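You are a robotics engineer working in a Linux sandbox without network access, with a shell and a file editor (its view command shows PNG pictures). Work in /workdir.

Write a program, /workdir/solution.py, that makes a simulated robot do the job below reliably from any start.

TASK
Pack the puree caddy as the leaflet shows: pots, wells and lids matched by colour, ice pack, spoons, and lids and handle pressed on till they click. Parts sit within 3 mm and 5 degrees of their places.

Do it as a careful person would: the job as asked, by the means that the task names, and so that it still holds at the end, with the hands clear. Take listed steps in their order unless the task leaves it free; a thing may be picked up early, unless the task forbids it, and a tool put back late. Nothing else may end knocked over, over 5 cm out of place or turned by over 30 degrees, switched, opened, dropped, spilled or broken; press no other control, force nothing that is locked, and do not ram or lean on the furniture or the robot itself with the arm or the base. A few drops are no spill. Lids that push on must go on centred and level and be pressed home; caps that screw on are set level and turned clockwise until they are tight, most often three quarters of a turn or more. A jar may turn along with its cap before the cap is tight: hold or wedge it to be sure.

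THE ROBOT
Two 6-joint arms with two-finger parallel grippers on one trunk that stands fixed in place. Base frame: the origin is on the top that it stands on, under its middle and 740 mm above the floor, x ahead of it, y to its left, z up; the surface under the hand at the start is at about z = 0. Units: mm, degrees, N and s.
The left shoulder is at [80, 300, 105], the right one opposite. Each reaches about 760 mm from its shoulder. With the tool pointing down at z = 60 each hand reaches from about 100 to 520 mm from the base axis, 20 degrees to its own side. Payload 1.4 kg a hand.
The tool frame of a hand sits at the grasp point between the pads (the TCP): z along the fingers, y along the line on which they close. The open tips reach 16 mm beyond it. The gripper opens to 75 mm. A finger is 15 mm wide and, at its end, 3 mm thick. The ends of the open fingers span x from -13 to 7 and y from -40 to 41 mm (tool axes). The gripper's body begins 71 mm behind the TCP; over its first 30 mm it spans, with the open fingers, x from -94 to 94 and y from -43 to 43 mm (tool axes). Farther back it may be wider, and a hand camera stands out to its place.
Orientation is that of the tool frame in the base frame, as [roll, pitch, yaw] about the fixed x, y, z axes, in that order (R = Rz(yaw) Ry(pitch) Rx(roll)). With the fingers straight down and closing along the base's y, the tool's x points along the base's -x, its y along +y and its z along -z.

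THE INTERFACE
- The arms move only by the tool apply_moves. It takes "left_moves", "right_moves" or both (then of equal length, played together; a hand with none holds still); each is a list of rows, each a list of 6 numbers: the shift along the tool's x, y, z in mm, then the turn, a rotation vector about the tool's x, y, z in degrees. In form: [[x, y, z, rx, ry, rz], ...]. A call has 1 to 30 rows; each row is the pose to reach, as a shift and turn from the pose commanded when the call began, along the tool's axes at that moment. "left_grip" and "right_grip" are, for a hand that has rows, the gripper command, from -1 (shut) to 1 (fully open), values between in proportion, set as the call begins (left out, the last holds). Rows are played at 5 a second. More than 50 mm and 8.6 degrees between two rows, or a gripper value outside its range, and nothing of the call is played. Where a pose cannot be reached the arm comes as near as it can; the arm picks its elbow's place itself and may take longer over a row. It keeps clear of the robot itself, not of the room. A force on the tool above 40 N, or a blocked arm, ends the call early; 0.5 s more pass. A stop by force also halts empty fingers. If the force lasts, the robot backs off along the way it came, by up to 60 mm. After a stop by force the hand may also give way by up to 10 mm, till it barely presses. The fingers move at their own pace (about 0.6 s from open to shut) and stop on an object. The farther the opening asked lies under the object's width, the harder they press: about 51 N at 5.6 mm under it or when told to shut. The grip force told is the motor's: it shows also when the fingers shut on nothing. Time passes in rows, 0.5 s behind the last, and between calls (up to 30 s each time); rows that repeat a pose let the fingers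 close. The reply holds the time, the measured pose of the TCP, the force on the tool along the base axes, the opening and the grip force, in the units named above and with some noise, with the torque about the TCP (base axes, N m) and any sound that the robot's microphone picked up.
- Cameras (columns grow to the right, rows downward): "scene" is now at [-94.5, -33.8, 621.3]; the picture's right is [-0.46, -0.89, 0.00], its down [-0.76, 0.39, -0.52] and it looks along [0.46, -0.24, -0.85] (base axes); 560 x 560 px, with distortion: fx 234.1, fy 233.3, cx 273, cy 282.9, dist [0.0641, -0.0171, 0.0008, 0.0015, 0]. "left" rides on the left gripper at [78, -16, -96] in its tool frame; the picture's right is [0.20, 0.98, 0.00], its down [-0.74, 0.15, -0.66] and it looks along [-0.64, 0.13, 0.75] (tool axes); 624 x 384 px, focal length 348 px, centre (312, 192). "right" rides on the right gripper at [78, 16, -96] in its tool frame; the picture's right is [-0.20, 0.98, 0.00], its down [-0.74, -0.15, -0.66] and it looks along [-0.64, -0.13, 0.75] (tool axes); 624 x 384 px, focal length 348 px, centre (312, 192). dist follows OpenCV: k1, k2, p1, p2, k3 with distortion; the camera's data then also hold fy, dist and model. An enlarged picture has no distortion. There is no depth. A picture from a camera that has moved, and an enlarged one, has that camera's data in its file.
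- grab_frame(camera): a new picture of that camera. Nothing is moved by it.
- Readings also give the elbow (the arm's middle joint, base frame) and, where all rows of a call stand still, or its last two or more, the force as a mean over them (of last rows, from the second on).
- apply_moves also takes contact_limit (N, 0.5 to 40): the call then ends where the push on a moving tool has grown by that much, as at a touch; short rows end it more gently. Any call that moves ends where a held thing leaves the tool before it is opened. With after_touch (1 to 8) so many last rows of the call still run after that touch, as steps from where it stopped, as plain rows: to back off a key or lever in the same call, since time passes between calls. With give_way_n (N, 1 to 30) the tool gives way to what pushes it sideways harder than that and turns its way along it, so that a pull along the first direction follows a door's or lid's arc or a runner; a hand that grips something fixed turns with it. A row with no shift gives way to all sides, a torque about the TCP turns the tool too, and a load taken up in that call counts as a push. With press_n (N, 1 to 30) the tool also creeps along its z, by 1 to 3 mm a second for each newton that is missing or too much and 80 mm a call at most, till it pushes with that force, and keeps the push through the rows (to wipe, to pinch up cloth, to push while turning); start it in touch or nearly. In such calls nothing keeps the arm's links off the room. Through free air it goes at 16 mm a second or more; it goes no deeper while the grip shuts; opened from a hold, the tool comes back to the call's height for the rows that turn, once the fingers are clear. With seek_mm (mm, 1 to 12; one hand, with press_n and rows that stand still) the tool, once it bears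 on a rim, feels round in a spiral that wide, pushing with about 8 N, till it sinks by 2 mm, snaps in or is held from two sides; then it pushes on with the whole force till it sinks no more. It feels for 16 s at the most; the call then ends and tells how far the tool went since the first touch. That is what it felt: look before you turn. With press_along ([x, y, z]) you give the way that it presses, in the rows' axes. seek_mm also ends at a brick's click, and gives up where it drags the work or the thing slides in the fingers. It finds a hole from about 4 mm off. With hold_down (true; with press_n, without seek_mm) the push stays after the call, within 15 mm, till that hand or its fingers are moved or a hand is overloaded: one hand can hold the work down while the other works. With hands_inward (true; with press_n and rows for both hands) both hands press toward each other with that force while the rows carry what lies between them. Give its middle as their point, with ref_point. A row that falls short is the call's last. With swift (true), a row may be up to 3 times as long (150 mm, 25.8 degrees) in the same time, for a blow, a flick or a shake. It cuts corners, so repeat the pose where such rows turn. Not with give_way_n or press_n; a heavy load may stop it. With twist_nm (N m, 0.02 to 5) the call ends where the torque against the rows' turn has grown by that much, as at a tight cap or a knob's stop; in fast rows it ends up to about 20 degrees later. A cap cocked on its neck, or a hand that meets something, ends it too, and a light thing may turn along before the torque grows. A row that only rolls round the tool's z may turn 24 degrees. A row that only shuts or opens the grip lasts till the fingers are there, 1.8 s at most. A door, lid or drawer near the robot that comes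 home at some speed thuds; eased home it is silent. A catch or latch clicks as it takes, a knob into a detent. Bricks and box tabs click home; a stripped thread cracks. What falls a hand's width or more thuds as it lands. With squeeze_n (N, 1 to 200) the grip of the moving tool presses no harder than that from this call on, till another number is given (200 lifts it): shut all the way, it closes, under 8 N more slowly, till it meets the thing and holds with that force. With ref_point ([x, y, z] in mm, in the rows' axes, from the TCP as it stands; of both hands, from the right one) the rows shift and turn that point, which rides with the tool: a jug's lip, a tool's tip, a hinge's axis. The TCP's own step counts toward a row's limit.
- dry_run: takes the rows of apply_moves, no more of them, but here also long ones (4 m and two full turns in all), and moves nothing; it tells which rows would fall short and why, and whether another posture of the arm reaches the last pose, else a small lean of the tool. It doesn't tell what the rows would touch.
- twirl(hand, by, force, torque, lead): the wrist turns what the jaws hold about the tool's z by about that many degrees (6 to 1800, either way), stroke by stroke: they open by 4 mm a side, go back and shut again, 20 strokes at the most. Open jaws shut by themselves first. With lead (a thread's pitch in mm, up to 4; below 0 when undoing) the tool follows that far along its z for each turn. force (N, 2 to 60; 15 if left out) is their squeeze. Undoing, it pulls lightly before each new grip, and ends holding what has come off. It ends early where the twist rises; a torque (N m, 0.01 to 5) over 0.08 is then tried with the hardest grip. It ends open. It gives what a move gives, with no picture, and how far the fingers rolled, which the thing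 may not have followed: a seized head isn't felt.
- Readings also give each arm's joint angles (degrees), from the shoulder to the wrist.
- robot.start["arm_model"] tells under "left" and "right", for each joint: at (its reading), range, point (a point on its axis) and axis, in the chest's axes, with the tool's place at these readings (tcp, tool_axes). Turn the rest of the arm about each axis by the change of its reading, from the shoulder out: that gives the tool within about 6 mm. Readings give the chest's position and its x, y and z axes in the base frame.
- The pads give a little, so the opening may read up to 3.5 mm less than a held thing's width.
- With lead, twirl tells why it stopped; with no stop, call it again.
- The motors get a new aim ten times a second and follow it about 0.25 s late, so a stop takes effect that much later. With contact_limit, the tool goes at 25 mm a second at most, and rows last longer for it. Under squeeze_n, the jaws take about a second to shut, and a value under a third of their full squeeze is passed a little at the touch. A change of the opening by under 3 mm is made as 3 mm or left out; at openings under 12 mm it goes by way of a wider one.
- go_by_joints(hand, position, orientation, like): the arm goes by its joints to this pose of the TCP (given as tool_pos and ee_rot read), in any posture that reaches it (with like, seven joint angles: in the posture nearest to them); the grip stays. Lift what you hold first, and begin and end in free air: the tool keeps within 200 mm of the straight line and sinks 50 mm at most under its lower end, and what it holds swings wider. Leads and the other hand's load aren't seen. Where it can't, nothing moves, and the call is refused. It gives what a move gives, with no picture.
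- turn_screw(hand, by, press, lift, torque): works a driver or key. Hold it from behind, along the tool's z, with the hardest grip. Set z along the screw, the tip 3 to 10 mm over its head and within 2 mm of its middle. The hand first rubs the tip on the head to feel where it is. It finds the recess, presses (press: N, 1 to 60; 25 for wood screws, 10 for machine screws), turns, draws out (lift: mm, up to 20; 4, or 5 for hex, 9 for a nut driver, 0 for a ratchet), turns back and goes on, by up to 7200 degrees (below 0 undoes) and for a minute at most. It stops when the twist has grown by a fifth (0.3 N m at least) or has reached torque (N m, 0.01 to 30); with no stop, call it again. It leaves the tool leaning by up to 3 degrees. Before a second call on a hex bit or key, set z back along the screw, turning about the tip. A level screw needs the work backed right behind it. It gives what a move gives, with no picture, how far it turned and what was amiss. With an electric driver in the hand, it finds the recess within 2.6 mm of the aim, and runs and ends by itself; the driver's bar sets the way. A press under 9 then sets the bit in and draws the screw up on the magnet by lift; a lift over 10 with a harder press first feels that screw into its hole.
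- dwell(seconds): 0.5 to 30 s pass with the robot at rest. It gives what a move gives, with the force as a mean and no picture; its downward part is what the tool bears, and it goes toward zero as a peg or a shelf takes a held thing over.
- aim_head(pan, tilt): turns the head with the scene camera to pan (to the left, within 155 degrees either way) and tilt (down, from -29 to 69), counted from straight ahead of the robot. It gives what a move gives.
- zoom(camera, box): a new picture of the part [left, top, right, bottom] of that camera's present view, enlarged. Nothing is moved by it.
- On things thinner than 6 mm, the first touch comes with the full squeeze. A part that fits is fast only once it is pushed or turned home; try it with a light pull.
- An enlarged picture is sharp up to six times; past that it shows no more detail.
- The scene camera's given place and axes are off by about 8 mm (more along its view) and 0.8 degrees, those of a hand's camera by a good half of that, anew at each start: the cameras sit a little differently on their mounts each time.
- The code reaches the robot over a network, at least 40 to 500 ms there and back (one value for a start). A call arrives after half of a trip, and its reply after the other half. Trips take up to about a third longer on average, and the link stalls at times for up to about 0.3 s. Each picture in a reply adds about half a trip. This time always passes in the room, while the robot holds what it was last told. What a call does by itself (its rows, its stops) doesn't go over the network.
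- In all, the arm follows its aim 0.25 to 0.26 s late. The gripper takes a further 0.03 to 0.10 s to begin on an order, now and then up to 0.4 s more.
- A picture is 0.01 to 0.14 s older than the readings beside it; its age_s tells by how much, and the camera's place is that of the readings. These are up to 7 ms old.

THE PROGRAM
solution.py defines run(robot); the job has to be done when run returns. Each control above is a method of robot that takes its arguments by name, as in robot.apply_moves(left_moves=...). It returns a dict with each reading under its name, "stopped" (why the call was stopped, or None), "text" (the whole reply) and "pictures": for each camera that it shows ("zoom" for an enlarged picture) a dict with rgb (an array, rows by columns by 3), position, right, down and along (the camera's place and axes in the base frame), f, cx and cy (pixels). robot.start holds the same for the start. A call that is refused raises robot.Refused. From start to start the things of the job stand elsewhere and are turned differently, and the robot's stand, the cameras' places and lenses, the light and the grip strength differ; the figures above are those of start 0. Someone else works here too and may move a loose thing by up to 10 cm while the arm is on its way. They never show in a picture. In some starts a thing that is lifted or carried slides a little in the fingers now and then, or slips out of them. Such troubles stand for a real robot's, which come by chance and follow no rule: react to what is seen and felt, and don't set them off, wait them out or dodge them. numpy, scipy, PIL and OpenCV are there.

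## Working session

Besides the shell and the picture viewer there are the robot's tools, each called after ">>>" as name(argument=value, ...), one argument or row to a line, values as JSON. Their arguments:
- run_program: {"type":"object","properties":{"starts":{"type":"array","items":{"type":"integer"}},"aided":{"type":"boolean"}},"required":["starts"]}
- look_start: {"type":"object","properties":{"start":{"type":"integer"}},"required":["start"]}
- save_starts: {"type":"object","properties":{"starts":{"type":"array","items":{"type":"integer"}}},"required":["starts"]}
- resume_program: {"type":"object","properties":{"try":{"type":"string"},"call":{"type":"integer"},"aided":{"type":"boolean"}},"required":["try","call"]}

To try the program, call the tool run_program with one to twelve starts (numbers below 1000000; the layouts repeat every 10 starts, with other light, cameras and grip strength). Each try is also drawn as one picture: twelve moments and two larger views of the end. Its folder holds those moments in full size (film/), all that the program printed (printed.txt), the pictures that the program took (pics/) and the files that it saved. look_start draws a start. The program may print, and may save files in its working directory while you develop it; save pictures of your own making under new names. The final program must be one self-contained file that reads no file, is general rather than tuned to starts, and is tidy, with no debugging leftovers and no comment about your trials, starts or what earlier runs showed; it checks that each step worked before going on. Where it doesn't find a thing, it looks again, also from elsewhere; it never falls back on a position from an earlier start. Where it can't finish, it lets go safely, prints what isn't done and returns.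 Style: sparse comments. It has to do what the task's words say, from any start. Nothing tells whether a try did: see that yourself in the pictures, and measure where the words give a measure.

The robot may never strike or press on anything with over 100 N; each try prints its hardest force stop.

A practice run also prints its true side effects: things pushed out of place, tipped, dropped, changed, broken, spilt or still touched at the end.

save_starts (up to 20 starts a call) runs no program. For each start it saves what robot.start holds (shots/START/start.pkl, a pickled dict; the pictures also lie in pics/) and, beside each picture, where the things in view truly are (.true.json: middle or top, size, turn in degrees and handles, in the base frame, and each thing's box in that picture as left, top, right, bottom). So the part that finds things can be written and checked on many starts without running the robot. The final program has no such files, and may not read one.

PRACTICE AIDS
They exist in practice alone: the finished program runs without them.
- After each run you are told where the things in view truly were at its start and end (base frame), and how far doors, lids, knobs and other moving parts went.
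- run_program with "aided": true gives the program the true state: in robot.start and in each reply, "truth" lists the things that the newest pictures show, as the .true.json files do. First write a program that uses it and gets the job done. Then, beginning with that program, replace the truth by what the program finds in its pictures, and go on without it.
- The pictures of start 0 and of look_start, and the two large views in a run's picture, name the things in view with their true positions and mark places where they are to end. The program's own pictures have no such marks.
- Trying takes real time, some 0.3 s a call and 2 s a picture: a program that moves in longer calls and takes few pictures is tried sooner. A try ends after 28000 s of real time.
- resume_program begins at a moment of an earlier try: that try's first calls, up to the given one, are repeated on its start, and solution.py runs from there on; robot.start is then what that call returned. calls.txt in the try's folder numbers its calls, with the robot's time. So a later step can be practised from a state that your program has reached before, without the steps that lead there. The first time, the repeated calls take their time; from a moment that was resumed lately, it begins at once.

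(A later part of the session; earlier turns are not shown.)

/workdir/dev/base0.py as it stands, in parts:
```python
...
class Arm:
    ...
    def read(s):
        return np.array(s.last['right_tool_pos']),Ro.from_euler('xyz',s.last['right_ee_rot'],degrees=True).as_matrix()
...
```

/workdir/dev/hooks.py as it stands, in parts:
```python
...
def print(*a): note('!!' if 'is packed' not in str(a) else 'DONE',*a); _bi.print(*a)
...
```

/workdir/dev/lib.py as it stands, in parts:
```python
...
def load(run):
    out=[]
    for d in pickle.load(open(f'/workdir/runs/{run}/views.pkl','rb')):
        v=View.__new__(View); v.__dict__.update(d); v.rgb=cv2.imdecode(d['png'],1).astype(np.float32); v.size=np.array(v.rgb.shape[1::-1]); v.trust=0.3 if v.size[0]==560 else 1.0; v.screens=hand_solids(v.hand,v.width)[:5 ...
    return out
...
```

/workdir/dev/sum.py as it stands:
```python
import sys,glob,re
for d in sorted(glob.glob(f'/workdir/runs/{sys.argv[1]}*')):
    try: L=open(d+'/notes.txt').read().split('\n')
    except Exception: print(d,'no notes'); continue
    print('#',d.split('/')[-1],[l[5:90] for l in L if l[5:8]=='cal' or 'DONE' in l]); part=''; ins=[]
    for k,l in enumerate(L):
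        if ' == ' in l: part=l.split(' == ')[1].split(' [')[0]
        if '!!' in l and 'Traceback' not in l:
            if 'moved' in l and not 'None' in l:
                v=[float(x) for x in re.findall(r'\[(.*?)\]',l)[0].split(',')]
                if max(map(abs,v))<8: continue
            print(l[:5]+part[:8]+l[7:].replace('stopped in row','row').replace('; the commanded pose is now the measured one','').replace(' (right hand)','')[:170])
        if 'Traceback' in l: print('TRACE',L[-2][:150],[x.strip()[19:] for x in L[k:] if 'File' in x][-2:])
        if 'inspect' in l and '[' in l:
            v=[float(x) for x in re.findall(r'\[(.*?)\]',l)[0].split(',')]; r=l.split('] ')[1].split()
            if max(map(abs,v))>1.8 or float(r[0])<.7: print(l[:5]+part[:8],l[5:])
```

>>> run_program(
  starts=[400,401,402,403,404,405,406,407,408,409,413,417],
)

```text
start 400: the program ran to its end; ended at 626 s after 560 calls; force stops 0; side effects: none; picture: runs/038_start400/film.png
truly, at the start (base frame, mm): puree caddy middle [284.0, -241.0, 15.0], turned -91.0 degrees; carrot puree pot middle [318.0, 69.0, 39.0], turned -112.0 degrees; pea puree pot middle [238.0, -32.0, 39.0], turned -92.0 degrees; plum puree pot middle [323.0, -27.0, 39.0], turned -72.0 degrees; banana puree pot middle [233.0, 64.0, 39.0], turned -52.0 degrees; ice pack middle [420.0, 26.0, 35.0], turned -87.0 degrees; feeding spoon middle [395.0, -440.0, 71.0], turned -90.0 degrees; feeding spoon middle [395.0, -520.0, 71.0], turned -90.0 degrees; orange pot lid middle [240.0, -528.0, 15.0], turned -90.0 degrees; green pot lid middle [325.0, -432.0, 15.0], turned -90.0 degrees; purple pot lid middle [240.0, -432.0, 15.0], turned -90.0 degrees; yellow pot lid middle [325.0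, -528.0, 15.0], turned -90.0 degrees; caddy handle middle [437.0, -480.0, 70.0], turned -90.0 degrees; right caddy parts board middle [325.0, -480.0, 17.0], turned -90.0 degrees; small laundry bin middle [305.0, -735.0, 38.0], turned -90.0 degrees; orange t-shirt middle [317.0, -742.0, 33.0], its own corners (two of the hem, then the upper outer ends) [[262.0, -773.0, 6.0], [273.0, -707.0, 6.0], [298.0, -658.0, 8.0], [345.0, -766.0, 5.0]], the middle of its top edge [317.0, -680.0, 31.0], 21% lying open
truly, at the end (base frame, mm): puree caddy middle [284.0, -241.0, 15.0], turned -91.0 degrees; carrot puree pot middle [335.0, -200.0, 31.0], turned -92.0 degrees; pea puree pot middle [333.0, -284.0, 31.0], turned -92.0 degrees; plum puree pot middle [235.0, -198.0, 31.0], turned -92.0 degrees; banana puree pot middle [233.0, -282.0, 31.0], turned -92.0 degrees; ice pack middle [284.0, -241.0, 37.0], turned -91.0 degrees; feeding spoon middle [230.0, -340.0, 66.0], turned -91.0 degrees; feeding spoon middle [334.0, -343.0, 66.0], turned -93.0 degrees; orange pot lid middle [335.0, -200.0, 55.0], turned 50.0 degrees; green pot lid middle [333.0, -284.0, 55.0], turned -90.0 degrees; purple pot lid middle [235.0, -198.0, 55.0], turned -31.0 degrees; yellow pot lid middle [233.0, -282.0, 55.0], turned -109.0 degrees; caddy handle middle [284.0, -241.0, 67.0], turned -91.0 degrees; right caddy parts board middle [325.0, -480.0, 17.0], turned -90.0 degrees; small laundry bin middle [305.0, -735.0, 38.0], turned -90.0 degrees; orange t-shirt middle [317.0, -742.0, 33.0], its own corners (two of the hem, then the upper outer ends) [[262.0, -773.0, 6.0], [273.0, -707.0, 6.0], [298.0, -658.0, 8.0], [345.0, -766.0, 5.0]], the middle of its top edge [317.0, -680.0, 31.0], 21%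 lying open
The caddy is packed.

start 401: the program ran to its end; ended at 593 s after 533 calls; force stops 0; side effects: none; picture: runs/038_start401/film.png
truly, at the start (base frame, mm): puree caddy middle [279.0, -237.0, 15.0], turned -95.0 degrees; carrot puree pot middle [330.0, 59.0, 39.0], turned -112.0 degrees; pea puree pot middle [250.0, -41.0, 39.0], turned -92.0 degrees; plum puree pot middle [335.0, -37.0, 39.0], turned -72.0 degrees; banana puree pot middle [245.0, 55.0, 39.0], turned -52.0 degrees; ice pack middle [432.0, 16.0, 35.0], turned -87.0 degrees; feeding spoon middle [395.0, -440.0, 71.0], turned -90.0 degrees; feeding spoon middle [395.0, -520.0, 71.0], turned -90.0 degrees; orange pot lid middle [240.0, -528.0, 15.0], turned -90.0 degrees; green pot lid middle [325.0, -432.0, 15.0], turned -90.0 degrees; purple pot lid middle [240.0, -432.0, 15.0], turned -90.0 degrees; yellow pot lid middle [325.0, -528.0, 15.0], turned -90.0 degrees; caddy handle middle [437.0, -480.0, 70.0], turned -90.0 degrees; right caddy parts board middle [325.0, -480.0, 17.0], turned -90.0 degrees; small laundry bin middle [305.0, -735.0, 38.0], turned -90.0 degrees; orange t-shirt middle [317.0, -742.0, 33.0], its own corners (two of the hem, then the upper outer ends) [[262.0, -773.0, 6.0], [273.0, -707.0, 6.0], [298.0, -658.0, 8.0], [345.0, -766.0, 5.0]], the middle of its top edge [317.0, -680.0, 31.0], 21% lying open
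truly, at the end (base frame, mm): puree caddy middle [279.0, -238.0, 15.0], turned -95.0 degrees; carrot puree pot middle [331.0, -200.0, 31.0], turned -94.0 degrees; pea puree pot middle [325.0, -284.0, 31.0], turned -95.0 degrees; plum puree pot middle [231.0, -193.0, 31.0], turned -95.0 degrees; banana puree pot middle [225.0, -275.0, 31.0], turned -94.0 degrees; ice pack middle [279.0, -237.0, 37.0], turned -95.0 degrees; feeding spoon middle [218.0, -333.0, 66.0], turned -95.0 degrees; feeding spoon middle [322.0, -341.0, 66.0], turned -97.0 degrees; orange pot lid middle [331.0, -200.0, 55.0], turned -70.0 degrees; green pot lid middle [325.0, -284.0, 55.0], turned -70.0 degrees; purple pot lid middle [231.0, -193.0, 55.0], turned -10.0 degrees; yellow pot lid middle [225.0, -275.0, 55.0], turned -110.0 degrees; caddy handle middle [279.0, -238.0, 67.0], turned -94.0 degrees; right caddy parts board middle [325.0, -480.0, 17.0], turned -90.0 degrees; small laundry bin middle [305.0, -735.0, 38.0], turned -90.0 degrees; orange t-shirt middle [317.0, -742.0, 33.0], its own corners (two of the hem, then the upper outer ends) [[262.0, -773.0, 6.0], [273.0, -707.0, 6.0], [298.0, -658.0, 8.0], [345.0, -766.0, 5.0]], the middle of its top edge [317.0, -680.0, 31.0], 21% lying open
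The caddy is packed.

start 402: the program ran to its end; ended at 713 s after 562 calls; force stops 0; side effects: none; picture: runs/038_start402/film.png
truly, at the start (base frame, mm): puree caddy middle [288.0, -231.0, 15.0], turned -93.0 degrees; carrot puree pot middle [324.0, 58.0, 39.0], turned -115.0 degrees; pea puree pot middle [239.0, -38.0, 39.0], turned -95.0 degrees; plum puree pot middle [324.0, -38.0, 39.0], turned -75.0 degrees; banana puree pot middle [239.0, 58.0, 39.0], turned -55.0 degrees; ice pack middle [424.0, 10.0, 35.0], turned -90.0 degrees; feeding spoon middle [399.0, -448.0, 71.0], turned -95.0 degrees; feeding spoon middle [392.0, -528.0, 71.0], turned -95.0 degrees; orange pot lid middle [237.0, -522.0, 15.0], turned -95.0 degrees; green pot lid middle [330.0, -434.0, 15.0], turned -95.0 degrees; purple pot lid middle [245.0, -427.0, 15.0], turned -95.0 degrees; yellow pot lid middle [321.0, -530.0, 15.0], turned -95.0 degrees; caddy handle middle [437.0, -492.0, 70.0], turned -95.0 degrees; right caddy parts board middle [326.0, -482.0, 17.0], turned -95.0 degrees; small laundry bin middle [305.0, -735.0, 38.0], turned -90.0 degrees; orange t-shirt middle [317.0, -742.0, 33.0], its own corners (two of the hem, then the upper outer ends) [[262.0, -773.0, 6.0], [273.0, -707.0, 6.0], [298.0, -658.0, 8.0], [345.0, -766.0, 5.0]], the middle of its top edge [317.0, -680.0, 31.0], 21% lying open
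truly, at the end (base frame, mm): puree caddy middle [288.0, -231.0, 15.0], turned -93.0 degrees; carrot puree pot middle [339.0, -192.0, 31.0], turned -93.0 degrees; pea puree pot middle [336.0, -277.0, 31.0], turned -93.0 degrees; plum puree pot middle [239.0, -187.0, 31.0], turned -94.0 degrees; banana puree pot middle [236.0, -271.0, 31.0], turned -95.0 degrees; ice pack middle [288.0, -232.0, 37.0], turned -93.0 degrees; feeding spoon middle [230.0, -328.0, 66.0], turned -91.0 degrees; feeding spoon middle [334.0, -334.0, 66.0], turned -93.0 degrees; orange pot lid middle [339.0, -192.0, 55.0], turned -17.0 degrees; green pot lid middle [336.0, -277.0, 55.0], turned -72.0 degrees; purple pot lid middle [239.0, -187.0, 55.0], turned -15.0 degrees; yellow pot lid middle [236.0, -271.0, 55.0], turned -115.0 degrees; caddy handle middle [288.0, -231.0, 67.0], turned -93.0 degrees; right caddy parts board middle [326.0, -482.0, 17.0], turned -95.0 degrees; small laundry bin middle [305.0, -735.0, 38.0], turned -90.0 degrees; orange t-shirt middle [317.0, -742.0, 33.0], its own corners (two of the hem, then the upper outer ends) [[262.0, -773.0, 6.0], [273.0, -707.0, 6.0], [298.0, -658.0, 8.0], [345.0, -766.0, 5.0]], the middle of its top edge [317.0, -680.0, 31.0], 21% lying open
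Trying again: stopped in row 5 (right hand): the force on the tool changed by as much as was asked; the commanded pose now lies on the row's line, as far along as the tool got.
The caddy is packed.

start 403: the program ran to its end; ended at 628 s after 539 calls; force stops 0; side effects: none; picture: runs/038_start403/film.png
truly, at the start (base frame, mm): puree caddy middle [266.0, -226.0, 15.0], turned -88.0 degrees; carrot puree pot middle [330.0, 77.0, 39.0], turned -110.0 degrees; pea puree pot middle [253.0, -26.0, 39.0], turned -90.0 degrees; plum puree pot middle [338.0, -19.0, 39.0], turned -70.0 degrees; banana puree pot middle [245.0, 70.0, 39.0], turned -50.0 degrees; ice pack middle [434.0, 37.0, 35.0], turned -85.0 degrees; feeding spoon middle [375.0, -442.0, 71.0], turned -87.0 degrees; feeding spoon middle [379.0, -522.0, 71.0], turned -87.0 degrees; orange pot lid middle [225.0, -539.0, 15.0], turned -87.0 degrees; green pot lid middle [304.0, -438.0, 15.0], turned -87.0 degrees; purple pot lid middle [220.0, -443.0, 15.0], turned -87.0 degrees; yellow pot lid middle [310.0, -534.0, 15.0], turned -87.0 degrees; caddy handle middle [419.0, -480.0, 70.0], turned -87.0 degrees; right caddy parts board middle [307.0, -486.0, 17.0], turned -87.0 degrees; small laundry bin middle [305.0, -735.0, 38.0], turned -90.0 degrees; orange t-shirt middle [317.0, -742.0, 33.0], its own corners (two of the hem, then the upper outer ends) [[262.0, -773.0, 6.0], [273.0, -707.0, 6.0], [298.0, -658.0, 8.0], [345.0, -766.0, 5.0]], the middle of its top edge [317.0, -680.0, 31.0], 21% lying open
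truly, at the end (base frame, mm): puree caddy middle [266.0, -226.0, 15.0], turned -88.0 degrees; carrot puree pot middle [314.0, -182.0, 31.0], turned -88.0 degrees; pea puree pot middle [317.0, -267.0, 31.0], turned -89.0 degrees; plum puree pot middle [215.0, -186.0, 31.0], turned -89.0 degrees; banana puree pot middle [217.0, -269.0, 31.0], turned -88.0 degrees; ice pack middle [265.0, -227.0, 37.0], turned -88.0 degrees; feeding spoon middle [217.0, -327.0, 66.0], turned -89.0 degrees; feeding spoon middle [321.0, -324.0, 66.0], turned -89.0 degrees; orange pot lid middle [314.0, -182.0, 55.0], turned -67.0 degrees; green pot lid middle [317.0, -267.0, 55.0], turned -67.0 degrees; purple pot lid middle [215.0, -186.0, 55.0], turned 14.0 degrees; yellow pot lid middle [217.0, -269.0, 55.0], turned -106.0 degrees; caddy handle middle [266.0, -226.0, 67.0], turned -88.0 degrees; right caddy parts board middle [307.0, -486.0, 17.0], turned -87.0 degrees; small laundry bin middle [305.0, -735.0, 38.0], turned -90.0 degrees; orange t-shirt middle [317.0, -742.0, 33.0], its own corners (two of the hem, then the upper outer ends) [[262.0, -773.0, 6.0], [273.0, -707.0, 6.0], [298.0, -658.0, 8.0], [345.0, -766.0, 5.0]], the middle of its top edge [317.0, -680.0, 31.0], 21% lying open
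Trying again: there is no room to take the near spoon.
The caddy is packed.

start 404: the program ran to its end; ended at 684 s after 562 calls; force stops 0; side effects: none; picture: runs/038_start404/film.png
truly, at the start (base frame, mm): puree caddy middle [262.0, -242.0, 15.0], turned -89.0 degrees; carrot puree pot middle [315.0, 65.0, 39.0], turned -109.0 degrees; pea puree pot middle [240.0, -39.0, 39.0], turned -89.0 degrees; plum puree pot middle [325.0, -31.0, 39.0], turned -69.0 degrees; banana puree pot middle [230.0, 56.0, 39.0], turned -49.0 degrees; ice pack middle [419.0, 27.0, 35.0], turned -84.0 degrees; feeding spoon middle [392.0, -442.0, 71.0], turned -89.0 degrees; feeding spoon middle [393.0, -522.0, 71.0], turned -89.0 degrees; orange pot lid middle [238.0, -532.0, 15.0], turned -89.0 degrees; green pot lid middle [322.0, -435.0, 15.0], turned -89.0 degrees; purple pot lid middle [237.0, -436.0, 15.0], turned -89.0 degrees; yellow pot lid middle [323.0, -531.0, 15.0], turned -89.0 degrees; caddy handle middle [435.0, -481.0, 70.0], turned -89.0 degrees; right caddy parts board middle [323.0, -483.0, 17.0], turned -89.0 degrees; small laundry bin middle [305.0, -735.0, 38.0], turned -90.0 degrees; orange t-shirt middle [317.0, -742.0, 33.0], its own corners (two of the hem, then the upper outer ends) [[262.0, -773.0, 6.0], [273.0, -707.0, 6.0], [298.0, -658.0, 8.0], [345.0, -766.0, 5.0]], the middle of its top edge [317.0, -680.0, 31.0], 21% lying open
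truly, at the end (base frame, mm): puree caddy middle [262.0, -243.0, 15.0], turned -89.0 degrees; carrot puree pot middle [311.0, -201.0, 31.0], turned -89.0 degrees; pea puree pot middle [312.0, -283.0, 31.0], turned -89.0 degrees; plum puree pot middle [212.0, -201.0, 31.0], turned -91.0 degrees; banana puree pot middle [212.0, -285.0, 31.0], turned -90.0 degrees; ice pack middle [262.0, -243.0, 37.0], turned -89.0 degrees; feeding spoon middle [210.0, -344.0, 66.0], turned -89.0 degrees; feeding spoon middle [314.0, -342.0, 66.0], turned -91.0 degrees; orange pot lid middle [311.0, -201.0, 55.0], turned -69.0 degrees; green pot lid middle [312.0, -283.0, 55.0], turned -89.0 degrees; purple pot lid middle [212.0, -201.0, 55.0], turned -29.0 degrees; yellow pot lid middle [212.0, -285.0, 55.0], turned -109.0 degrees; caddy handle middle [262.0, -243.0, 67.0], turned -89.0 degrees; right caddy parts board middle [323.0, -483.0, 17.0], turned -89.0 degrees; small laundry bin middle [305.0, -735.0, 38.0], turned -90.0 degrees; orange t-shirt middle [317.0, -742.0, 33.0], its own corners (two of the hem, then the upper outer ends) [[262.0, -773.0, 6.0], [273.0, -707.0, 6.0], [298.0, -658.0, 8.0], [345.0, -766.0, 5.0]], the middle of its top edge [317.0, -680.0, 31.0], 21% lying open
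The caddy is packed.

start 405: the program ran to its end; ended at 824 s after 560 calls; force stops 0; side effects: none; picture: runs/038_start405/film.png
truly, at the start (base frame, mm): puree caddy middle [284.0, -240.0, 15.0], turned -93.0 degrees; carrot puree pot middle [329.0, 63.0, 39.0], turned -112.0 degrees; pea puree pot middle [249.0, -37.0, 39.0], turned -92.0 degrees; plum puree pot middle [333.0, -33.0, 39.0], turned -72.0 degrees; banana puree pot middle [244.0, 59.0, 39.0], turned -52.0 degrees; ice pack middle [431.0, 20.0, 35.0], turned -87.0 degrees; feeding spoon middle [397.0, -448.0, 71.0], turned -89.0 degrees; feeding spoon middle [398.0, -528.0, 71.0], turned -89.0 degrees; orange pot lid middle [244.0, -539.0, 15.0], turned -89.0 degrees; green pot lid middle [327.0, -442.0, 15.0], turned -89.0 degrees; purple pot lid middle [242.0, -443.0, 15.0], turned -89.0 degrees; yellow pot lid middle [329.0, -537.0, 15.0], turned -89.0 degrees; caddy handle middle [440.0, -487.0, 70.0], turned -89.0 degrees; right caddy parts board middle [328.0, -490.0, 17.0], turned -89.0 degrees; small laundry bin middle [305.0, -735.0, 38.0], turned -90.0 degrees; orange t-shirt middle [317.0, -742.0, 33.0], its own corners (two of the hem, then the upper outer ends) [[262.0, -773.0, 6.0], [273.0, -707.0, 6.0], [298.0, -658.0, 8.0], [345.0, -766.0, 5.0]], the middle of its top edge [317.0, -680.0, 31.0], 21% lying open
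truly, at the end (base frame, mm): puree caddy middle [284.0, -240.0, 15.0], turned -93.0 degrees; carrot puree pot middle [335.0, -201.0, 31.0], turned -93.0 degrees; pea puree pot middle [332.0, -285.0, 31.0], turned -93.0 degrees; plum puree pot middle [236.0, -196.0, 31.0], turned -93.0 degrees; banana puree pot middle [232.0, -279.0, 31.0], turned -93.0 degrees; ice pack middle [284.0, -240.0, 37.0], turned -92.0 degrees; feeding spoon middle [227.0, -337.0, 66.0], turned -92.0 degrees; feeding spoon middle [332.0, -343.0, 66.0], turned -93.0 degrees; orange pot lid middle [335.0, -201.0, 55.0], turned -49.0 degrees; green pot lid middle [332.0, -285.0, 55.0], turned -69.0 degrees; purple pot lid middle [236.0, -196.0, 55.0], turned -29.0 degrees; yellow pot lid middle [232.0, -279.0, 55.0], turned -49.0 degrees; caddy handle middle [284.0, -240.0, 67.0], turned -92.0 degrees; right caddy parts board middle [328.0, -490.0, 17.0], turned -89.0 degrees; small laundry bin middle [305.0, -735.0, 38.0], turned -90.0 degrees; orange t-shirt middle [317.0, -742.0, 33.0], its own corners (two of the hem, then the upper outer ends) [[262.0, -773.0, 6.0], [273.0, -707.0, 6.0], [298.0, -658.0, 8.0], [345.0, -766.0, 5.0]], the middle of its top edge [317.0, -680.0, 31.0], 21% lying open
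The caddy is packed.

start 406: the program ran to its end; ended at 678 s after 550 calls; force stops 0; side effects: none; picture: runs/038_start406/film.png
truly, at the start (base frame, mm): puree caddy middle [293.0, -243.0, 15.0], turned -90.0 degrees; carrot puree pot middle [338.0, 72.0, 39.0], turned -119.0 degrees; pea puree pot middle [247.0, -18.0, 39.0], turned -99.0 degrees; plum puree pot middle [332.0, -24.0, 39.0], turned -79.0 degrees; banana puree pot middle [254.0, 78.0, 39.0], turned -59.0 degrees; ice pack middle [435.0, 17.0, 35.0], turned -94.0 degrees; feeding spoon middle [393.0, -440.0, 71.0], turned -89.0 degrees; feeding spoon middle [394.0, -520.0, 71.0], turned -89.0 degrees; orange pot lid middle [239.0, -529.0, 15.0], turned -89.0 degrees; green pot lid middle [323.0, -432.0, 15.0], turned -89.0 degrees; purple pot lid middle [238.0, -433.0, 15.0], turned -89.0 degrees; yellow pot lid middle [324.0, -528.0, 15.0], turned -89.0 degrees; caddy handle middle [435.0, -479.0, 70.0], turned -89.0 degrees; right caddy parts board middle [323.0, -480.0, 17.0], turned -89.0 degrees; small laundry bin middle [305.0, -735.0, 38.0], turned -90.0 degrees; orange t-shirt middle [317.0, -742.0, 33.0], its own corners (two of the hem, then the upper outer ends) [[262.0, -773.0, 6.0], [273.0, -707.0, 6.0], [298.0, -658.0, 8.0], [345.0, -766.0, 5.0]], the middle of its top edge [317.0, -680.0, 31.0], 21% lying open
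truly, at the end (base frame, mm): puree caddy middle [293.0, -243.0, 15.0], turned -90.0 degrees; carrot puree pot middle [343.0, -199.0, 31.0], turned -89.0 degrees; pea puree pot middle [342.0, -285.0, 31.0], turned -89.0 degrees; plum puree pot middle [242.0, -202.0, 31.0], turned -91.0 degrees; banana puree pot middle [243.0, -285.0, 31.0], turned -90.0 degrees; ice pack middle [293.0, -242.0, 37.0], turned -90.0 degrees; feeding spoon middle [241.0, -343.0, 66.0], turned -89.0 degrees; feeding spoon middle [345.0, -342.0, 66.0], turned -90.0 degrees; orange pot lid middle [343.0, -199.0, 55.0], turned -30.0 degrees; green pot lid middle [342.0, -285.0, 55.0], turned -69.0 degrees; purple pot lid middle [242.0, -202.0, 55.0], turned -10.0 degrees; yellow pot lid middle [243.0, -285.0, 55.0], turned -49.0 degrees; caddy handle middle [293.0, -243.0, 67.0], turned -90.0 degrees; right caddy parts board middle [323.0, -481.0, 17.0], turned -89.0 degrees; small laundry bin middle [305.0, -735.0, 38.0], turned -90.0 degrees; orange t-shirt middle [317.0, -742.0, 33.0], its own corners (two of the hem, then the upper outer ends) [[262.0, -773.0, 6.0], [273.0, -707.0, 6.0], [298.0, -658.0, 8.0], [345.0, -766.0, 5.0]], the middle of its top edge [317.0, -680.0, 31.0], 21% lying open
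The caddy is packed.

start 407: the program ran to its end; ended at 728 s after 542 calls; force stops 0; side effects: none; picture: runs/038_start407/film.png
truly, at the start (base frame, mm): puree caddy middle [290.0, -225.0, 15.0], turned -96.0 degrees; carrot puree pot middle [330.0, 66.0, 39.0], turned -116.0 degrees; pea puree pot middle [244.0, -29.0, 39.0], turned -96.0 degrees; plum puree pot middle [329.0, -30.0, 39.0], turned -76.0 degrees; banana puree pot middle [245.0, 67.0, 39.0], turned -56.0 degrees; ice pack middle [429.0, 16.0, 35.0], turned -91.0 degrees; feeding spoon middle [376.0, -431.0, 71.0], turned -89.0 degrees; feeding spoon middle [378.0, -511.0, 71.0], turned -89.0 degrees; orange pot lid middle [223.0, -522.0, 15.0], turned -89.0 degrees; green pot lid middle [306.0, -425.0, 15.0], turned -89.0 degrees; purple pot lid middle [221.0, -426.0, 15.0], turned -89.0 degrees; yellow pot lid middle [308.0, -521.0, 15.0], turned -89.0 degrees; caddy handle middle [419.0, -471.0, 70.0], turned -89.0 degrees; right caddy parts board middle [307.0, -473.0, 17.0], turned -89.0 degrees; small laundry bin middle [305.0, -735.0, 38.0], turned -90.0 degrees; orange t-shirt middle [317.0, -742.0, 33.0], its own corners (two of the hem, then the upper outer ends) [[262.0, -773.0, 6.0], [273.0, -707.0, 6.0], [298.0, -658.0, 8.0], [345.0, -766.0, 5.0]], the middle of its top edge [317.0, -680.0, 31.0], 21% lying open
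truly, at the end (base frame, mm): puree caddy middle [290.0, -226.0, 15.0], turned -96.0 degrees; carrot puree pot middle [344.0, -189.0, 31.0], turned -96.0 degrees; pea puree pot middle [336.0, -273.0, 31.0], turned -96.0 degrees; plum puree pot middle [243.0, -179.0, 31.0], turned -95.0 degrees; banana puree pot middle [237.0, -263.0, 31.0], turned -97.0 degrees; ice pack middle [291.0, -226.0, 37.0], turned -96.0 degrees; feeding spoon middle [228.0, -319.0, 66.0], turned -95.0 degrees; feeding spoon middle [332.0, -331.0, 66.0], turned -96.0 degrees; orange pot lid middle [344.0, -189.0, 55.0], turned -24.0 degrees; green pot lid middle [336.0, -273.0, 55.0], turned -69.0 degrees; purple pot lid middle [243.0, -179.0, 55.0], turned -29.0 degrees; yellow pot lid middle [237.0, -263.0, 55.0], turned -89.0 degrees; caddy handle middle [290.0, -226.0, 67.0], turned -96.0 degrees; right caddy parts board middle [307.0, -473.0, 17.0], turned -89.0 degrees; small laundry bin middle [305.0, -735.0, 38.0], turned -90.0 degrees; orange t-shirt middle [317.0, -742.0, 33.0], its own corners (two of the hem, then the upper outer ends) [[262.0, -773.0, 6.0], [273.0, -707.0, 6.0], [298.0, -658.0, 8.0], [345.0, -766.0, 5.0]], the middle of its top edge [317.0, -680.0, 31.0], 21% lying open
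The caddy is packed.

start 408: the program ran to its end; ended at 801 s after 623 calls; force stops 0; side effects: none; picture: runs/038_start408/film.png
truly, at the start (base frame, mm): puree caddy middle [288.0, -237.0, 15.0], turned -95.0 degrees; carrot puree pot middle [331.0, 65.0, 39.0], turned -121.0 degrees; pea puree pot middle [237.0, -22.0, 39.0], turned -101.0 degrees; plum puree pot middle [321.0, -31.0, 39.0], turned -81.0 degrees; banana puree pot middle [246.0, 73.0, 39.0], turned -61.0 degrees; ice pack middle [426.0, 7.0, 35.0], turned -96.0 degrees; feeding spoon middle [395.0, -440.0, 71.0], turned -90.0 degrees; feeding spoon middle [395.0, -520.0, 71.0], turned -90.0 degrees; orange pot lid middle [240.0, -528.0, 15.0], turned -90.0 degrees; green pot lid middle [325.0, -432.0, 15.0], turned -90.0 degrees; purple pot lid middle [240.0, -432.0, 15.0], turned -90.0 degrees; yellow pot lid middle [325.0, -528.0, 15.0], turned -90.0 degrees; caddy handle middle [437.0, -480.0, 70.0], turned -90.0 degrees; right caddy parts board middle [325.0, -480.0, 17.0], turned -90.0 degrees; small laundry bin middle [305.0, -735.0, 38.0], turned -90.0 degrees; orange t-shirt middle [317.0, -742.0, 33.0], its own corners (two of the hem, then the upper outer ends) [[262.0, -773.0, 6.0], [273.0, -707.0, 6.0], [298.0, -658.0, 8.0], [345.0, -766.0, 5.0]], the middle of its top edge [317.0, -680.0, 31.0], 21% lying open
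truly, at the end (base frame, mm): puree caddy middle [288.0, -237.0, 15.0], turned -95.0 degrees; carrot puree pot middle [340.0, -200.0, 31.0], turned -94.0 degrees; pea puree pot middle [336.0, -284.0, 31.0], turned -94.0 degrees; plum puree pot middle [241.0, -192.0, 31.0], turned -95.0 degrees; banana puree pot middle [235.0, -275.0, 31.0], turned -95.0 degrees; ice pack middle [288.0, -237.0, 37.0], turned -95.0 degrees; feeding spoon middle [228.0, -333.0, 66.0], turned -95.0 degrees; feeding spoon middle [332.0, -341.0, 66.0], turned -96.0 degrees; orange pot lid middle [340.0, -200.0, 55.0], turned -70.0 degrees; green pot lid middle [336.0, -284.0, 55.0], turned -90.0 degrees; purple pot lid middle [241.0, -192.0, 55.0], turned -11.0 degrees; yellow pot lid middle [235.0, -275.0, 55.0], turned -109.0 degrees; caddy handle middle [288.0, -237.0, 67.0], turned -95.0 degrees; right caddy parts board middle [325.0, -480.0, 17.0], turned -90.0 degrees; small laundry bin middle [305.0, -735.0, 38.0], turned -90.0 degrees; orange t-shirt middle [317.0, -742.0, 33.0], its own corners (two of the hem, then the upper outer ends) [[262.0, -773.0, 6.0], [273.0, -707.0, 6.0], [298.0, -658.0, 8.0], [345.0, -766.0, 5.0]], the middle of its top edge [317.0, -680.0, 31.0], 21% lying open
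The caddy is packed.

start 409: the program ran to its end; ended at 626 s after 589 calls; force stops 0; side effects: none; picture: runs/038_start409/film.png
truly, at the start (base frame, mm): puree caddy middle [281.0, -231.0, 15.0], turned -87.0 degrees; carrot puree pot middle [332.0, 70.0, 39.0], turned -115.0 degrees; pea puree pot middle [247.0, -26.0, 39.0], turned -95.0 degrees; plum puree pot middle [332.0, -26.0, 39.0], turned -75.0 degrees; banana puree pot middle [247.0, 70.0, 39.0], turned -55.0 degrees; ice pack middle [432.0, 22.0, 35.0], turned -90.0 degrees; feeding spoon middle [382.0, -442.0, 71.0], turned -87.0 degrees; feeding spoon middle [386.0, -522.0, 71.0], turned -87.0 degrees; orange pot lid middle [232.0, -538.0, 15.0], turned -87.0 degrees; green pot lid middle [312.0, -438.0, 15.0], turned -87.0 degrees; purple pot lid middle [227.0, -442.0, 15.0], turned -87.0 degrees; yellow pot lid middle [317.0, -533.0, 15.0], turned -87.0 degrees; caddy handle middle [426.0, -479.0, 70.0], turned -87.0 degrees; right caddy parts board middle [314.0, -485.0, 17.0], turned -87.0 degrees; small laundry bin middle [305.0, -735.0, 38.0], turned -90.0 degrees; orange t-shirt middle [317.0, -742.0, 33.0], its own corners (two of the hem, then the upper outer ends) [[262.0, -773.0, 6.0], [273.0, -707.0, 6.0], [298.0, -658.0, 8.0], [345.0, -766.0, 5.0]], the middle of its top edge [317.0, -680.0, 31.0], 21% lying open
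truly, at the end (base frame, mm): puree caddy middle [281.0, -232.0, 15.0], turned -87.0 degrees; carrot puree pot middle [328.0, -189.0, 31.0], turned -87.0 degrees; pea puree pot middle [333.0, -272.0, 31.0], turned -89.0 degrees; plum puree pot middle [228.0, -193.0, 31.0], turned -88.0 degrees; banana puree pot middle [232.0, -276.0, 31.0], turned -85.0 degrees; ice pack middle [281.0, -231.0, 37.0], turned -86.0 degrees; feeding spoon middle [233.0, -334.0, 66.0], turned -87.0 degrees; feeding spoon middle [336.0, -329.0, 66.0], turned -89.0 degrees; orange pot lid middle [328.0, -189.0, 55.0], turned -26.0 degrees; green pot lid middle [333.0, -272.0, 55.0], turned -67.0 degrees; purple pot lid middle [228.0, -193.0, 55.0], turned 13.0 degrees; yellow pot lid middle [232.0, -276.0, 55.0], turned -106.0 degrees; caddy handle middle [281.0, -232.0, 67.0], turned -87.0 degrees; right caddy parts board middle [314.0, -486.0, 17.0], turned -87.0 degrees; small laundry bin middle [305.0, -735.0, 38.0], turned -90.0 degrees; orange t-shirt middle [317.0, -742.0, 33.0], its own corners (two of the hem, then the upper outer ends) [[262.0, -773.0, 6.0], [273.0, -707.0, 6.0], [298.0, -658.0, 8.0], [345.0, -766.0, 5.0]], the middle of its top edge [317.0, -680.0, 31.0], 21% lying open
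The caddy is packed.

start 413: the simulator could not run this start; take another

start 417: the program ran to its end; ended at 671 s after 555 calls; force stops 0; side effects: none; picture: runs/038_start417/film.png
truly, at the start (base frame, mm): puree caddy middle [290.0, -225.0, 15.0], turned -96.0 degrees; carrot puree pot middle [330.0, 66.0, 39.0], turned -116.0 degrees; pea puree pot middle [244.0, -29.0, 39.0], turned -96.0 degrees; plum puree pot middle [329.0, -30.0, 39.0], turned -76.0 degrees; banana puree pot middle [245.0, 67.0, 39.0], turned -56.0 degrees; ice pack middle [429.0, 16.0, 35.0], turned -91.0 degrees; feeding spoon middle [376.0, -431.0, 71.0], turned -89.0 degrees; feeding spoon middle [378.0, -511.0, 71.0], turned -89.0 degrees; orange pot lid middle [223.0, -522.0, 15.0], turned -89.0 degrees; green pot lid middle [306.0, -425.0, 15.0], turned -89.0 degrees; purple pot lid middle [221.0, -426.0, 15.0], turned -89.0 degrees; yellow pot lid middle [308.0, -521.0, 15.0], turned -89.0 degrees; caddy handle middle [419.0, -471.0, 70.0], turned -89.0 degrees; right caddy parts board middle [307.0, -473.0, 17.0], turned -89.0 degrees; small laundry bin middle [305.0, -735.0, 38.0], turned -90.0 degrees; orange t-shirt middle [317.0, -742.0, 33.0], its own corners (two of the hem, then the upper outer ends) [[262.0, -773.0, 6.0], [273.0, -707.0, 6.0], [298.0, -658.0, 8.0], [345.0, -766.0, 5.0]], the middle of its top edge [317.0, -680.0, 31.0], 21% lying open
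truly, at the end (base frame, mm): puree caddy middle [290.0, -226.0, 15.0], turned -96.0 degrees; carrot puree pot middle [344.0, -189.0, 31.0], turned -96.0 degrees; pea puree pot middle [336.0, -273.0, 31.0], turned -96.0 degrees; plum puree pot middle [243.0, -180.0, 31.0], turned -97.0 degrees; banana puree pot middle [237.0, -262.0, 31.0], turned -95.0 degrees; ice pack middle [290.0, -226.0, 37.0], turned -96.0 degrees; feeding spoon middle [228.0, -319.0, 66.0], turned -95.0 degrees; feeding spoon middle [332.0, -330.0, 66.0], turned -96.0 degrees; orange pot lid middle [344.0, -189.0, 55.0], turned -49.0 degrees; green pot lid middle [336.0, -273.0, 55.0], turned -69.0 degrees; purple pot lid middle [243.0, -180.0, 55.0], turned -9.0 degrees; yellow pot lid middle [237.0, -262.0, 55.0], turned -89.0 degrees; caddy handle middle [290.0, -226.0, 67.0], turned -96.0 degrees; right caddy parts board middle [307.0, -473.0, 17.0], turned -89.0 degrees; small laundry bin middle [305.0, -735.0, 38.0], turned -90.0 degrees; orange t-shirt middle [317.0, -742.0, 33.0], its own corners (two of the hem, then the upper outer ends) [[262.0, -773.0, 6.0], [273.0, -707.0, 6.0], [298.0, -658.0, 8.0], [345.0, -766.0, 5.0]], the middle of its top edge [317.0, -680.0, 31.0], 21% lying open
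The caddy is packed.
```

```bash
cd /workdir; python3 dev/sum.py 038 | grep -v measure_held | cut -c1-200; grep -l "truly" runs/038_start400/* 2>/dev/null; head -5 runs/038_start400/calls.txt
```

```text
# 038_start400 ['cal [277.7,-244.,30.] -91.32 16 [-5.,-5.8]', 'DONE The caddy is packed.']
 240 orange l moved purple lid [9.5,-28.8,-0.,0.]
# 038_start401 ['cal [283.3,-240.3,30.] -94.90 16 [11.5,8.9]', 'DONE The caddy is packed.']
 270 green li moved far spoon [8.2,-1.2,-0.2,0.1]
 310 purple l moved far spoon [-11.1,1.4,0.3,-0.]
# 038_start402 ['cal [277.5,-233.9,30.] -93.49 16 [5.3,2.3]', 'DONE The caddy is packed.']
 265 orange l STOP row 5: the force on the tool changed by as much as was asked; the commanded pose now l [220.7,-520.8,36.1] [-1.2,0.3,3.9] 70.00
 267 orange l Trying again: row 5: the force on the tool changed by as much as was asked; the commanded pose now lies on the row's line, as far along as the tool got.
 274 orange l moved orange lid [8.5,29.5,0.2,0.]
 327 green li moved far spoon [9.7,-5.1,0.1,-0.]
# 038_start403 ['cal [264.4,-228.4,30.] -88.64 16 [0.8,3.4]', 'DONE The caddy is packed.']
 485 far spoo lower False [-3.3,0.6,23.3,-0.,0.5,-0.1] [0.4,-0.2,14.]
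 513 far spoo Trying again: there is no room to take the near spoon.
 516 far spoo SHORT move [' row 2 (row 2: joint 4 at its end (1 is at the shoulder); short by 7.0 mm and 0.0 degrees)'] [319.3,-296.4,175.9,1.4,-14.5,-87.6]
# 038_start404 ['cal [260.9,-241.4,30.] -89.62 16 [-12.7,2.8]', 'DONE The caddy is packed.']
 348 purple l moved near spoon [-11.4,0.9,0.5,0.3]
# 038_start405 ['cal [274.7,-237.,30.] -92.62 16 [-2.6,5.2]', 'DONE The caddy is packed.']
 263 plum pot body [219.9,-277.5,52.,0.,0.,17.4]
 372 green li moved near spoon [9.3,-0.1,-0.2,0.]
 440 purple l moved near spoon [-13.,1.7,0.4,-0.5]
# 038_start406 ['cal [298.3,-243.4,30.] -89.67 16 [-11.1,-13.2]', 'DONE The caddy is packed.']
  66 carrot p moved banana pot [-1.,-0.9,0.,32.]
# 038_start407 ['cal [299.9,-227.3,30.] -96.29 16 [13.1,-4.2]', 'DONE The caddy is packed.']
 226 banana p moved banana pot [61.3,6.9,-0.2,3.]
 226 banana p body [241.8,-264.5,51.4,0.,-10.,13.7]
 226 banana p body [241.7,-263.9,51.4,0.,-10.,3.7]
 226 banana p body [242.1,-265.1,51.4,0.,-10.,23.7]
# 038_start408 ['cal [307.9,-239.6,30.] -94.68 16 [16.8,-2.7]', 'DONE The caddy is packed.']
 220 plum pot   inspect [-0.2,-0.8,-2.2,0.,0.1,-0.] 1.00 212.00
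 228 banana p moved banana pot None
 463 purple l body [248.8,-281.5,67.5,0.,-25.,35.4]
 627 far spoo lower False [-3.3,-1.6,22.9,-0.2,0.2,0.4] [2.,2.9,17.7]
 703 near spo lower False [-3.6,0.8,23.3,-0.1,-0.2,0.4] [1.6,-0.1,15.4]
# 038_start409 ['cal [272.5,-229.3,30.] -87.77 16 [-10.4,5.7]', 'DONE The caddy is packed.']
 500 far spoo lower False [-2.8,-0.1,23.6,0.2,0.3,-0.1] [1.2,1.1,15.3]
# 038_start417 ['cal [301.3,-226.1,30.] -96.22 16 [15.,-1.2]', 'DONE The caddy is packed.']
 299 green li moved far spoon [8.2,-1.6,-0.2,0.]
1 0.1 s zoom
2 0.6 s zoom
3 0.8 s zoom
4 0.9 s zoom
5 1.0 s zoom
```

```bash
cd /workdir; python3 - <<'E'
import pickle,glob,numpy as np
P=[]
for f in sorted(glob.glob('shots/*/start.pkl'))[:60]:
    s=pickle.load(open(f,'rb')); p=s['pictures']['scene']
    a=np.array(p['along']); c=np.array(p['position']); P.append(np.r_[(c+a*(30-c[2])/a[2])[:2],s['head pan, tilt'],p['f']])
P=np.array(P); print(len(P)); print(P.min(0).round(1),P.max(0).round(1)); print(list(s.keys()))
E
cat src/[a-y]_*.py > /tmp/final.py; awk 'length>120' /tmp/final.py | wc -l; awk 'length>130' /tmp/final.py | wc -l; wc /tmp/final.py; python3 -m pyflakes /tmp/final.py 2>&1 | head; python3 -m pycodestyle --version 2>&1 | head -1
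python3 - <<'E'
import ast,re,collections
src=open('/tmp/final.py').read(); t=ast.parse(src)
names=set()
for n in ast.walk(t):
    if isinstance(n,(ast.FunctionDef,ast.ClassDef)): names.add(n.name)
    if isinstance(n,ast.Name) and isinstance(n.ctx,ast.Store): names.add(n.id)
    if isinstance(n,ast.Attribute) and isinstance(n.ctx,ast.Store): names.add(n.attr)
    if isinstance(n,ast.arg): names.add(n.arg)
print([n for n in sorted(names) if len(re.findall(r'\b'+n+r'\b',src))<2])
for f in ast.walk(t):
    if isinstance(f,ast.FunctionDef):
        st={n.id for n in ast.walk(f) if isinstance(n,ast.Name) and isinstance(n.ctx,ast.Store)}|{a.arg for a in f.args.args}
        ld={n.id for n in ast.walk(f) if isinstance(n,ast.Name) and isinstance(n.ctx,ast.Load)}
        u=st-ld-{'_','self'}
        if u: print(f.name,u)
E
```

```text
56
[ 200.7 -293.6  -29.5   43.9  212.4] [ 533.9 -143.2  -17.3   61.3  283.9]
['stopped', 'text', 'time_s', 'left_tool_pos', 'left_ee_rot', 'left_wrist_force', 'left_torque', 'left_width', 'left_grasp_force', 'left_joint angles', 'left_elbow', 'right_tool_pos', 'right_ee_rot', 'right_wrist_force', 'right_torque', 'right_width', 'right_grasp_force', 'right_joint angles', 'right_elbow', 'chest position', 'chest axes', 'head pan, tilt', 'pictures', 'arm_model']
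29
6
 1594  9690 77759 /tmp/final.py
python3.13: No module named pyflakes
python3.13: No module named pycodestyle
['run']
hand_angles {'x', 'y'}
solve {'i'}
track_caddy {'length'}
```

```bash
cd /workdir; cp -r src /workdir/dev/src_backup_038; grep -n '.\{121,\}' src/*.py; cat dev/ed.py
```

```text
src/b_arm.py:4:FINGERS = [Solid(np.array([[x, side * y, z] for z, a, b, thick in FINGER[i:i + 3] for x in (a, b) for y in (0, thick)], float))
src/b_arm.py:71:            return np.array([gap(placed(x), self.error(q, x[3:]) @ given @ self.mount(x[3:]) @ seen) for q, given, seen in records])
src/b_arm.py:192:            if norm(miss[:3] * [1, 1, 0.6]) < tolerance and norm(miss[3:]) < tolerance + 0.3 or not left or self.steer(T, point):
src/c_vision.py:4:TINTS = {"orange": (29, 8, 0.8, 2), "yellow": (45, 7, 0.62, 2), "green": (88, 24, 0.35, 2), "purple": (280, 40, 0.25, 2),
src/c_vision.py:6:         "carrot wall": (23, 7, 0.4, 2), "banana wall": (43, 5.5, 0.3, 2), "pea wall": (71, 16, 0.2, 2), "plum wall": (342, 32, 0.05, 2),
src/c_vision.py:57:                    shown[shown] = ~solid.hides((points[shown] - T[:3, 3]) @ T[:3, :3], (eye - T[:3, 3]) @ T[:3, :3], 1.0)
src/c_vision.py:65:        hue, saturation, value = cv2.split(cv2.cvtColor(np.nan_to_num(colours / self.white).astype(np.float32), cv2.COLOR_RGB2HSV))
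src/c_vision.py:174:        outline = np.vstack([np.zeros((0, 5))] + [np.c_[points, normals] for points, normals, _ in look.outline(view, T, 6.0)])
src/e_parts.py:58:        ways = [(0, 0)] + [(45, toward) for toward in range(0, 360, 30)] + [(90, toward) for toward in range(0, 180, 30)]
src/e_parts.py:127:        half = [rod(a, b, 6) for a, b in zip(line, line[1:])] + [rod((82, 20), (82, 23), 9.3), rod((82, 0), (82, 21), 5)]
src/f_sight.py:108:        seen, share, _ = fit_outline([hand], self.look, self.caddy, [0.7] * 3 + [0.35] * 3, hand.T, 4, self.solids()[1:])
src/f_sight.py:116:        return abs(p[0]) > 118 or abs(p[1]) > 85 or p[2] > -6 or any(norm(p - other.seat[:3, 3]) < 10 for other in self.parts)
src/f_sight.py:132:            T, share, length = fit_outline(views, part.look, guess, [6, 6, 0.7, 0, 0, 4 * (len(part.turns) > 1)], screens=screens)
src/f_sight.py:204:        return (self.find(part, views, part.pose, least=0.6) or any(self.find(part, [view], part.pose) for view in views)
src/f_sight.py:214:            if sum(len(edge_points(view, other.look, before, 1, self.screens(other, before))[0]) for view in views) > 45:
src/f_sight.py:234:            return fit_outline(views, part.look, hand @ pose([x, 0, z], rot([0, pitch, 0])) @ self.held, spread, hand, reach, screens)
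src/f_sight.py:238:            fits = [fit(*guess) for guess in itertools.product((0, -6, 6), (0, 6, 12, -6), (0, -7, 7, -14, 14, -22, 22))]
src/g_plan.py:18:        """The easiest hold (yaw and lean) that serves both where the part stands and in its seat, and its twist there."""
src/g_plan.py:37:            for lean, turn, (twist, extra) in itertools.product(part.leans, range(0, 360, 10 if part.round else 180), part.twists):
src/g_plan.py:51:        """A hand pose that holds a fallen pot by its flanks, and a pose on one of the spots from which it settles upright.
src/g_plan.py:72:        ends = [(abs(lean) / 10, pot.pose @ pose(UP * pot.height / 2, rot([0, -90, 0])) @ hand_pose(UP * 20, turn, lean))
src/g_plan.py:77:            for first, hand in sorted(((extra + cost(hand, floor), hand) for extra, hand in hands), key=lambda item: item[0]):
src/g_plan.py:105:        """Goes to a hand pose by the shortest of some routes that keeps clear of everything; returns what stopped it."""
src/h_job.py:5:LOOKOUTS = [((240, -500, 150), -20), ((300, -50, 140), 20), ((320, 50, 150), 40), ((290, -410, 160), 20), ((320, -240, 170), 0)]
src/h_job.py:35:        if self.arm.kin.margin(T) < 0 or clearance(hand_solids(T, self.arm.width), self.sight.solids() + FURNITURE) < 12:
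src/h_job.py:62:        before, *way = [self.plan.eased(hand @ pose([0, 0, -z]), (0, 0, 12)) for z in [*np.arange(distance, 2, -5), 2, 2]]
src/h_job.py:100:            if any(part.pose is None for part in parts) and (not lookout or self.visit(self.plan.eased(hand_pose(*lookout)))):
src/h_job.py:199:            return part.grasp(part.pose, side[0] if part.round else side[0] + wrap(yaw_of(part.pose) - side[0], 180), side[1])
src/h_job.py:203:        shown = sight.find(part, close, planned, least=0.4) or filled(close, part.look, planned, sight.screens(part, planned)) > 0.7
def sub(f,a,b,n=1):
    f='/workdir/'+f; s=open(f).read(); assert s.count(a)>=1,(f,a); assert n==0 or s.count(a)==1,(f,a,'many'); open(f,'w').write(s.replace(a,b))
def between(f,a,b,new):
    f='/workdir/'+f; s=open(f).read(); i=s.index(a); j=s.index(b,i) if b else len(s); open(f,'w').write(s[:i]+new+s[j:])
```

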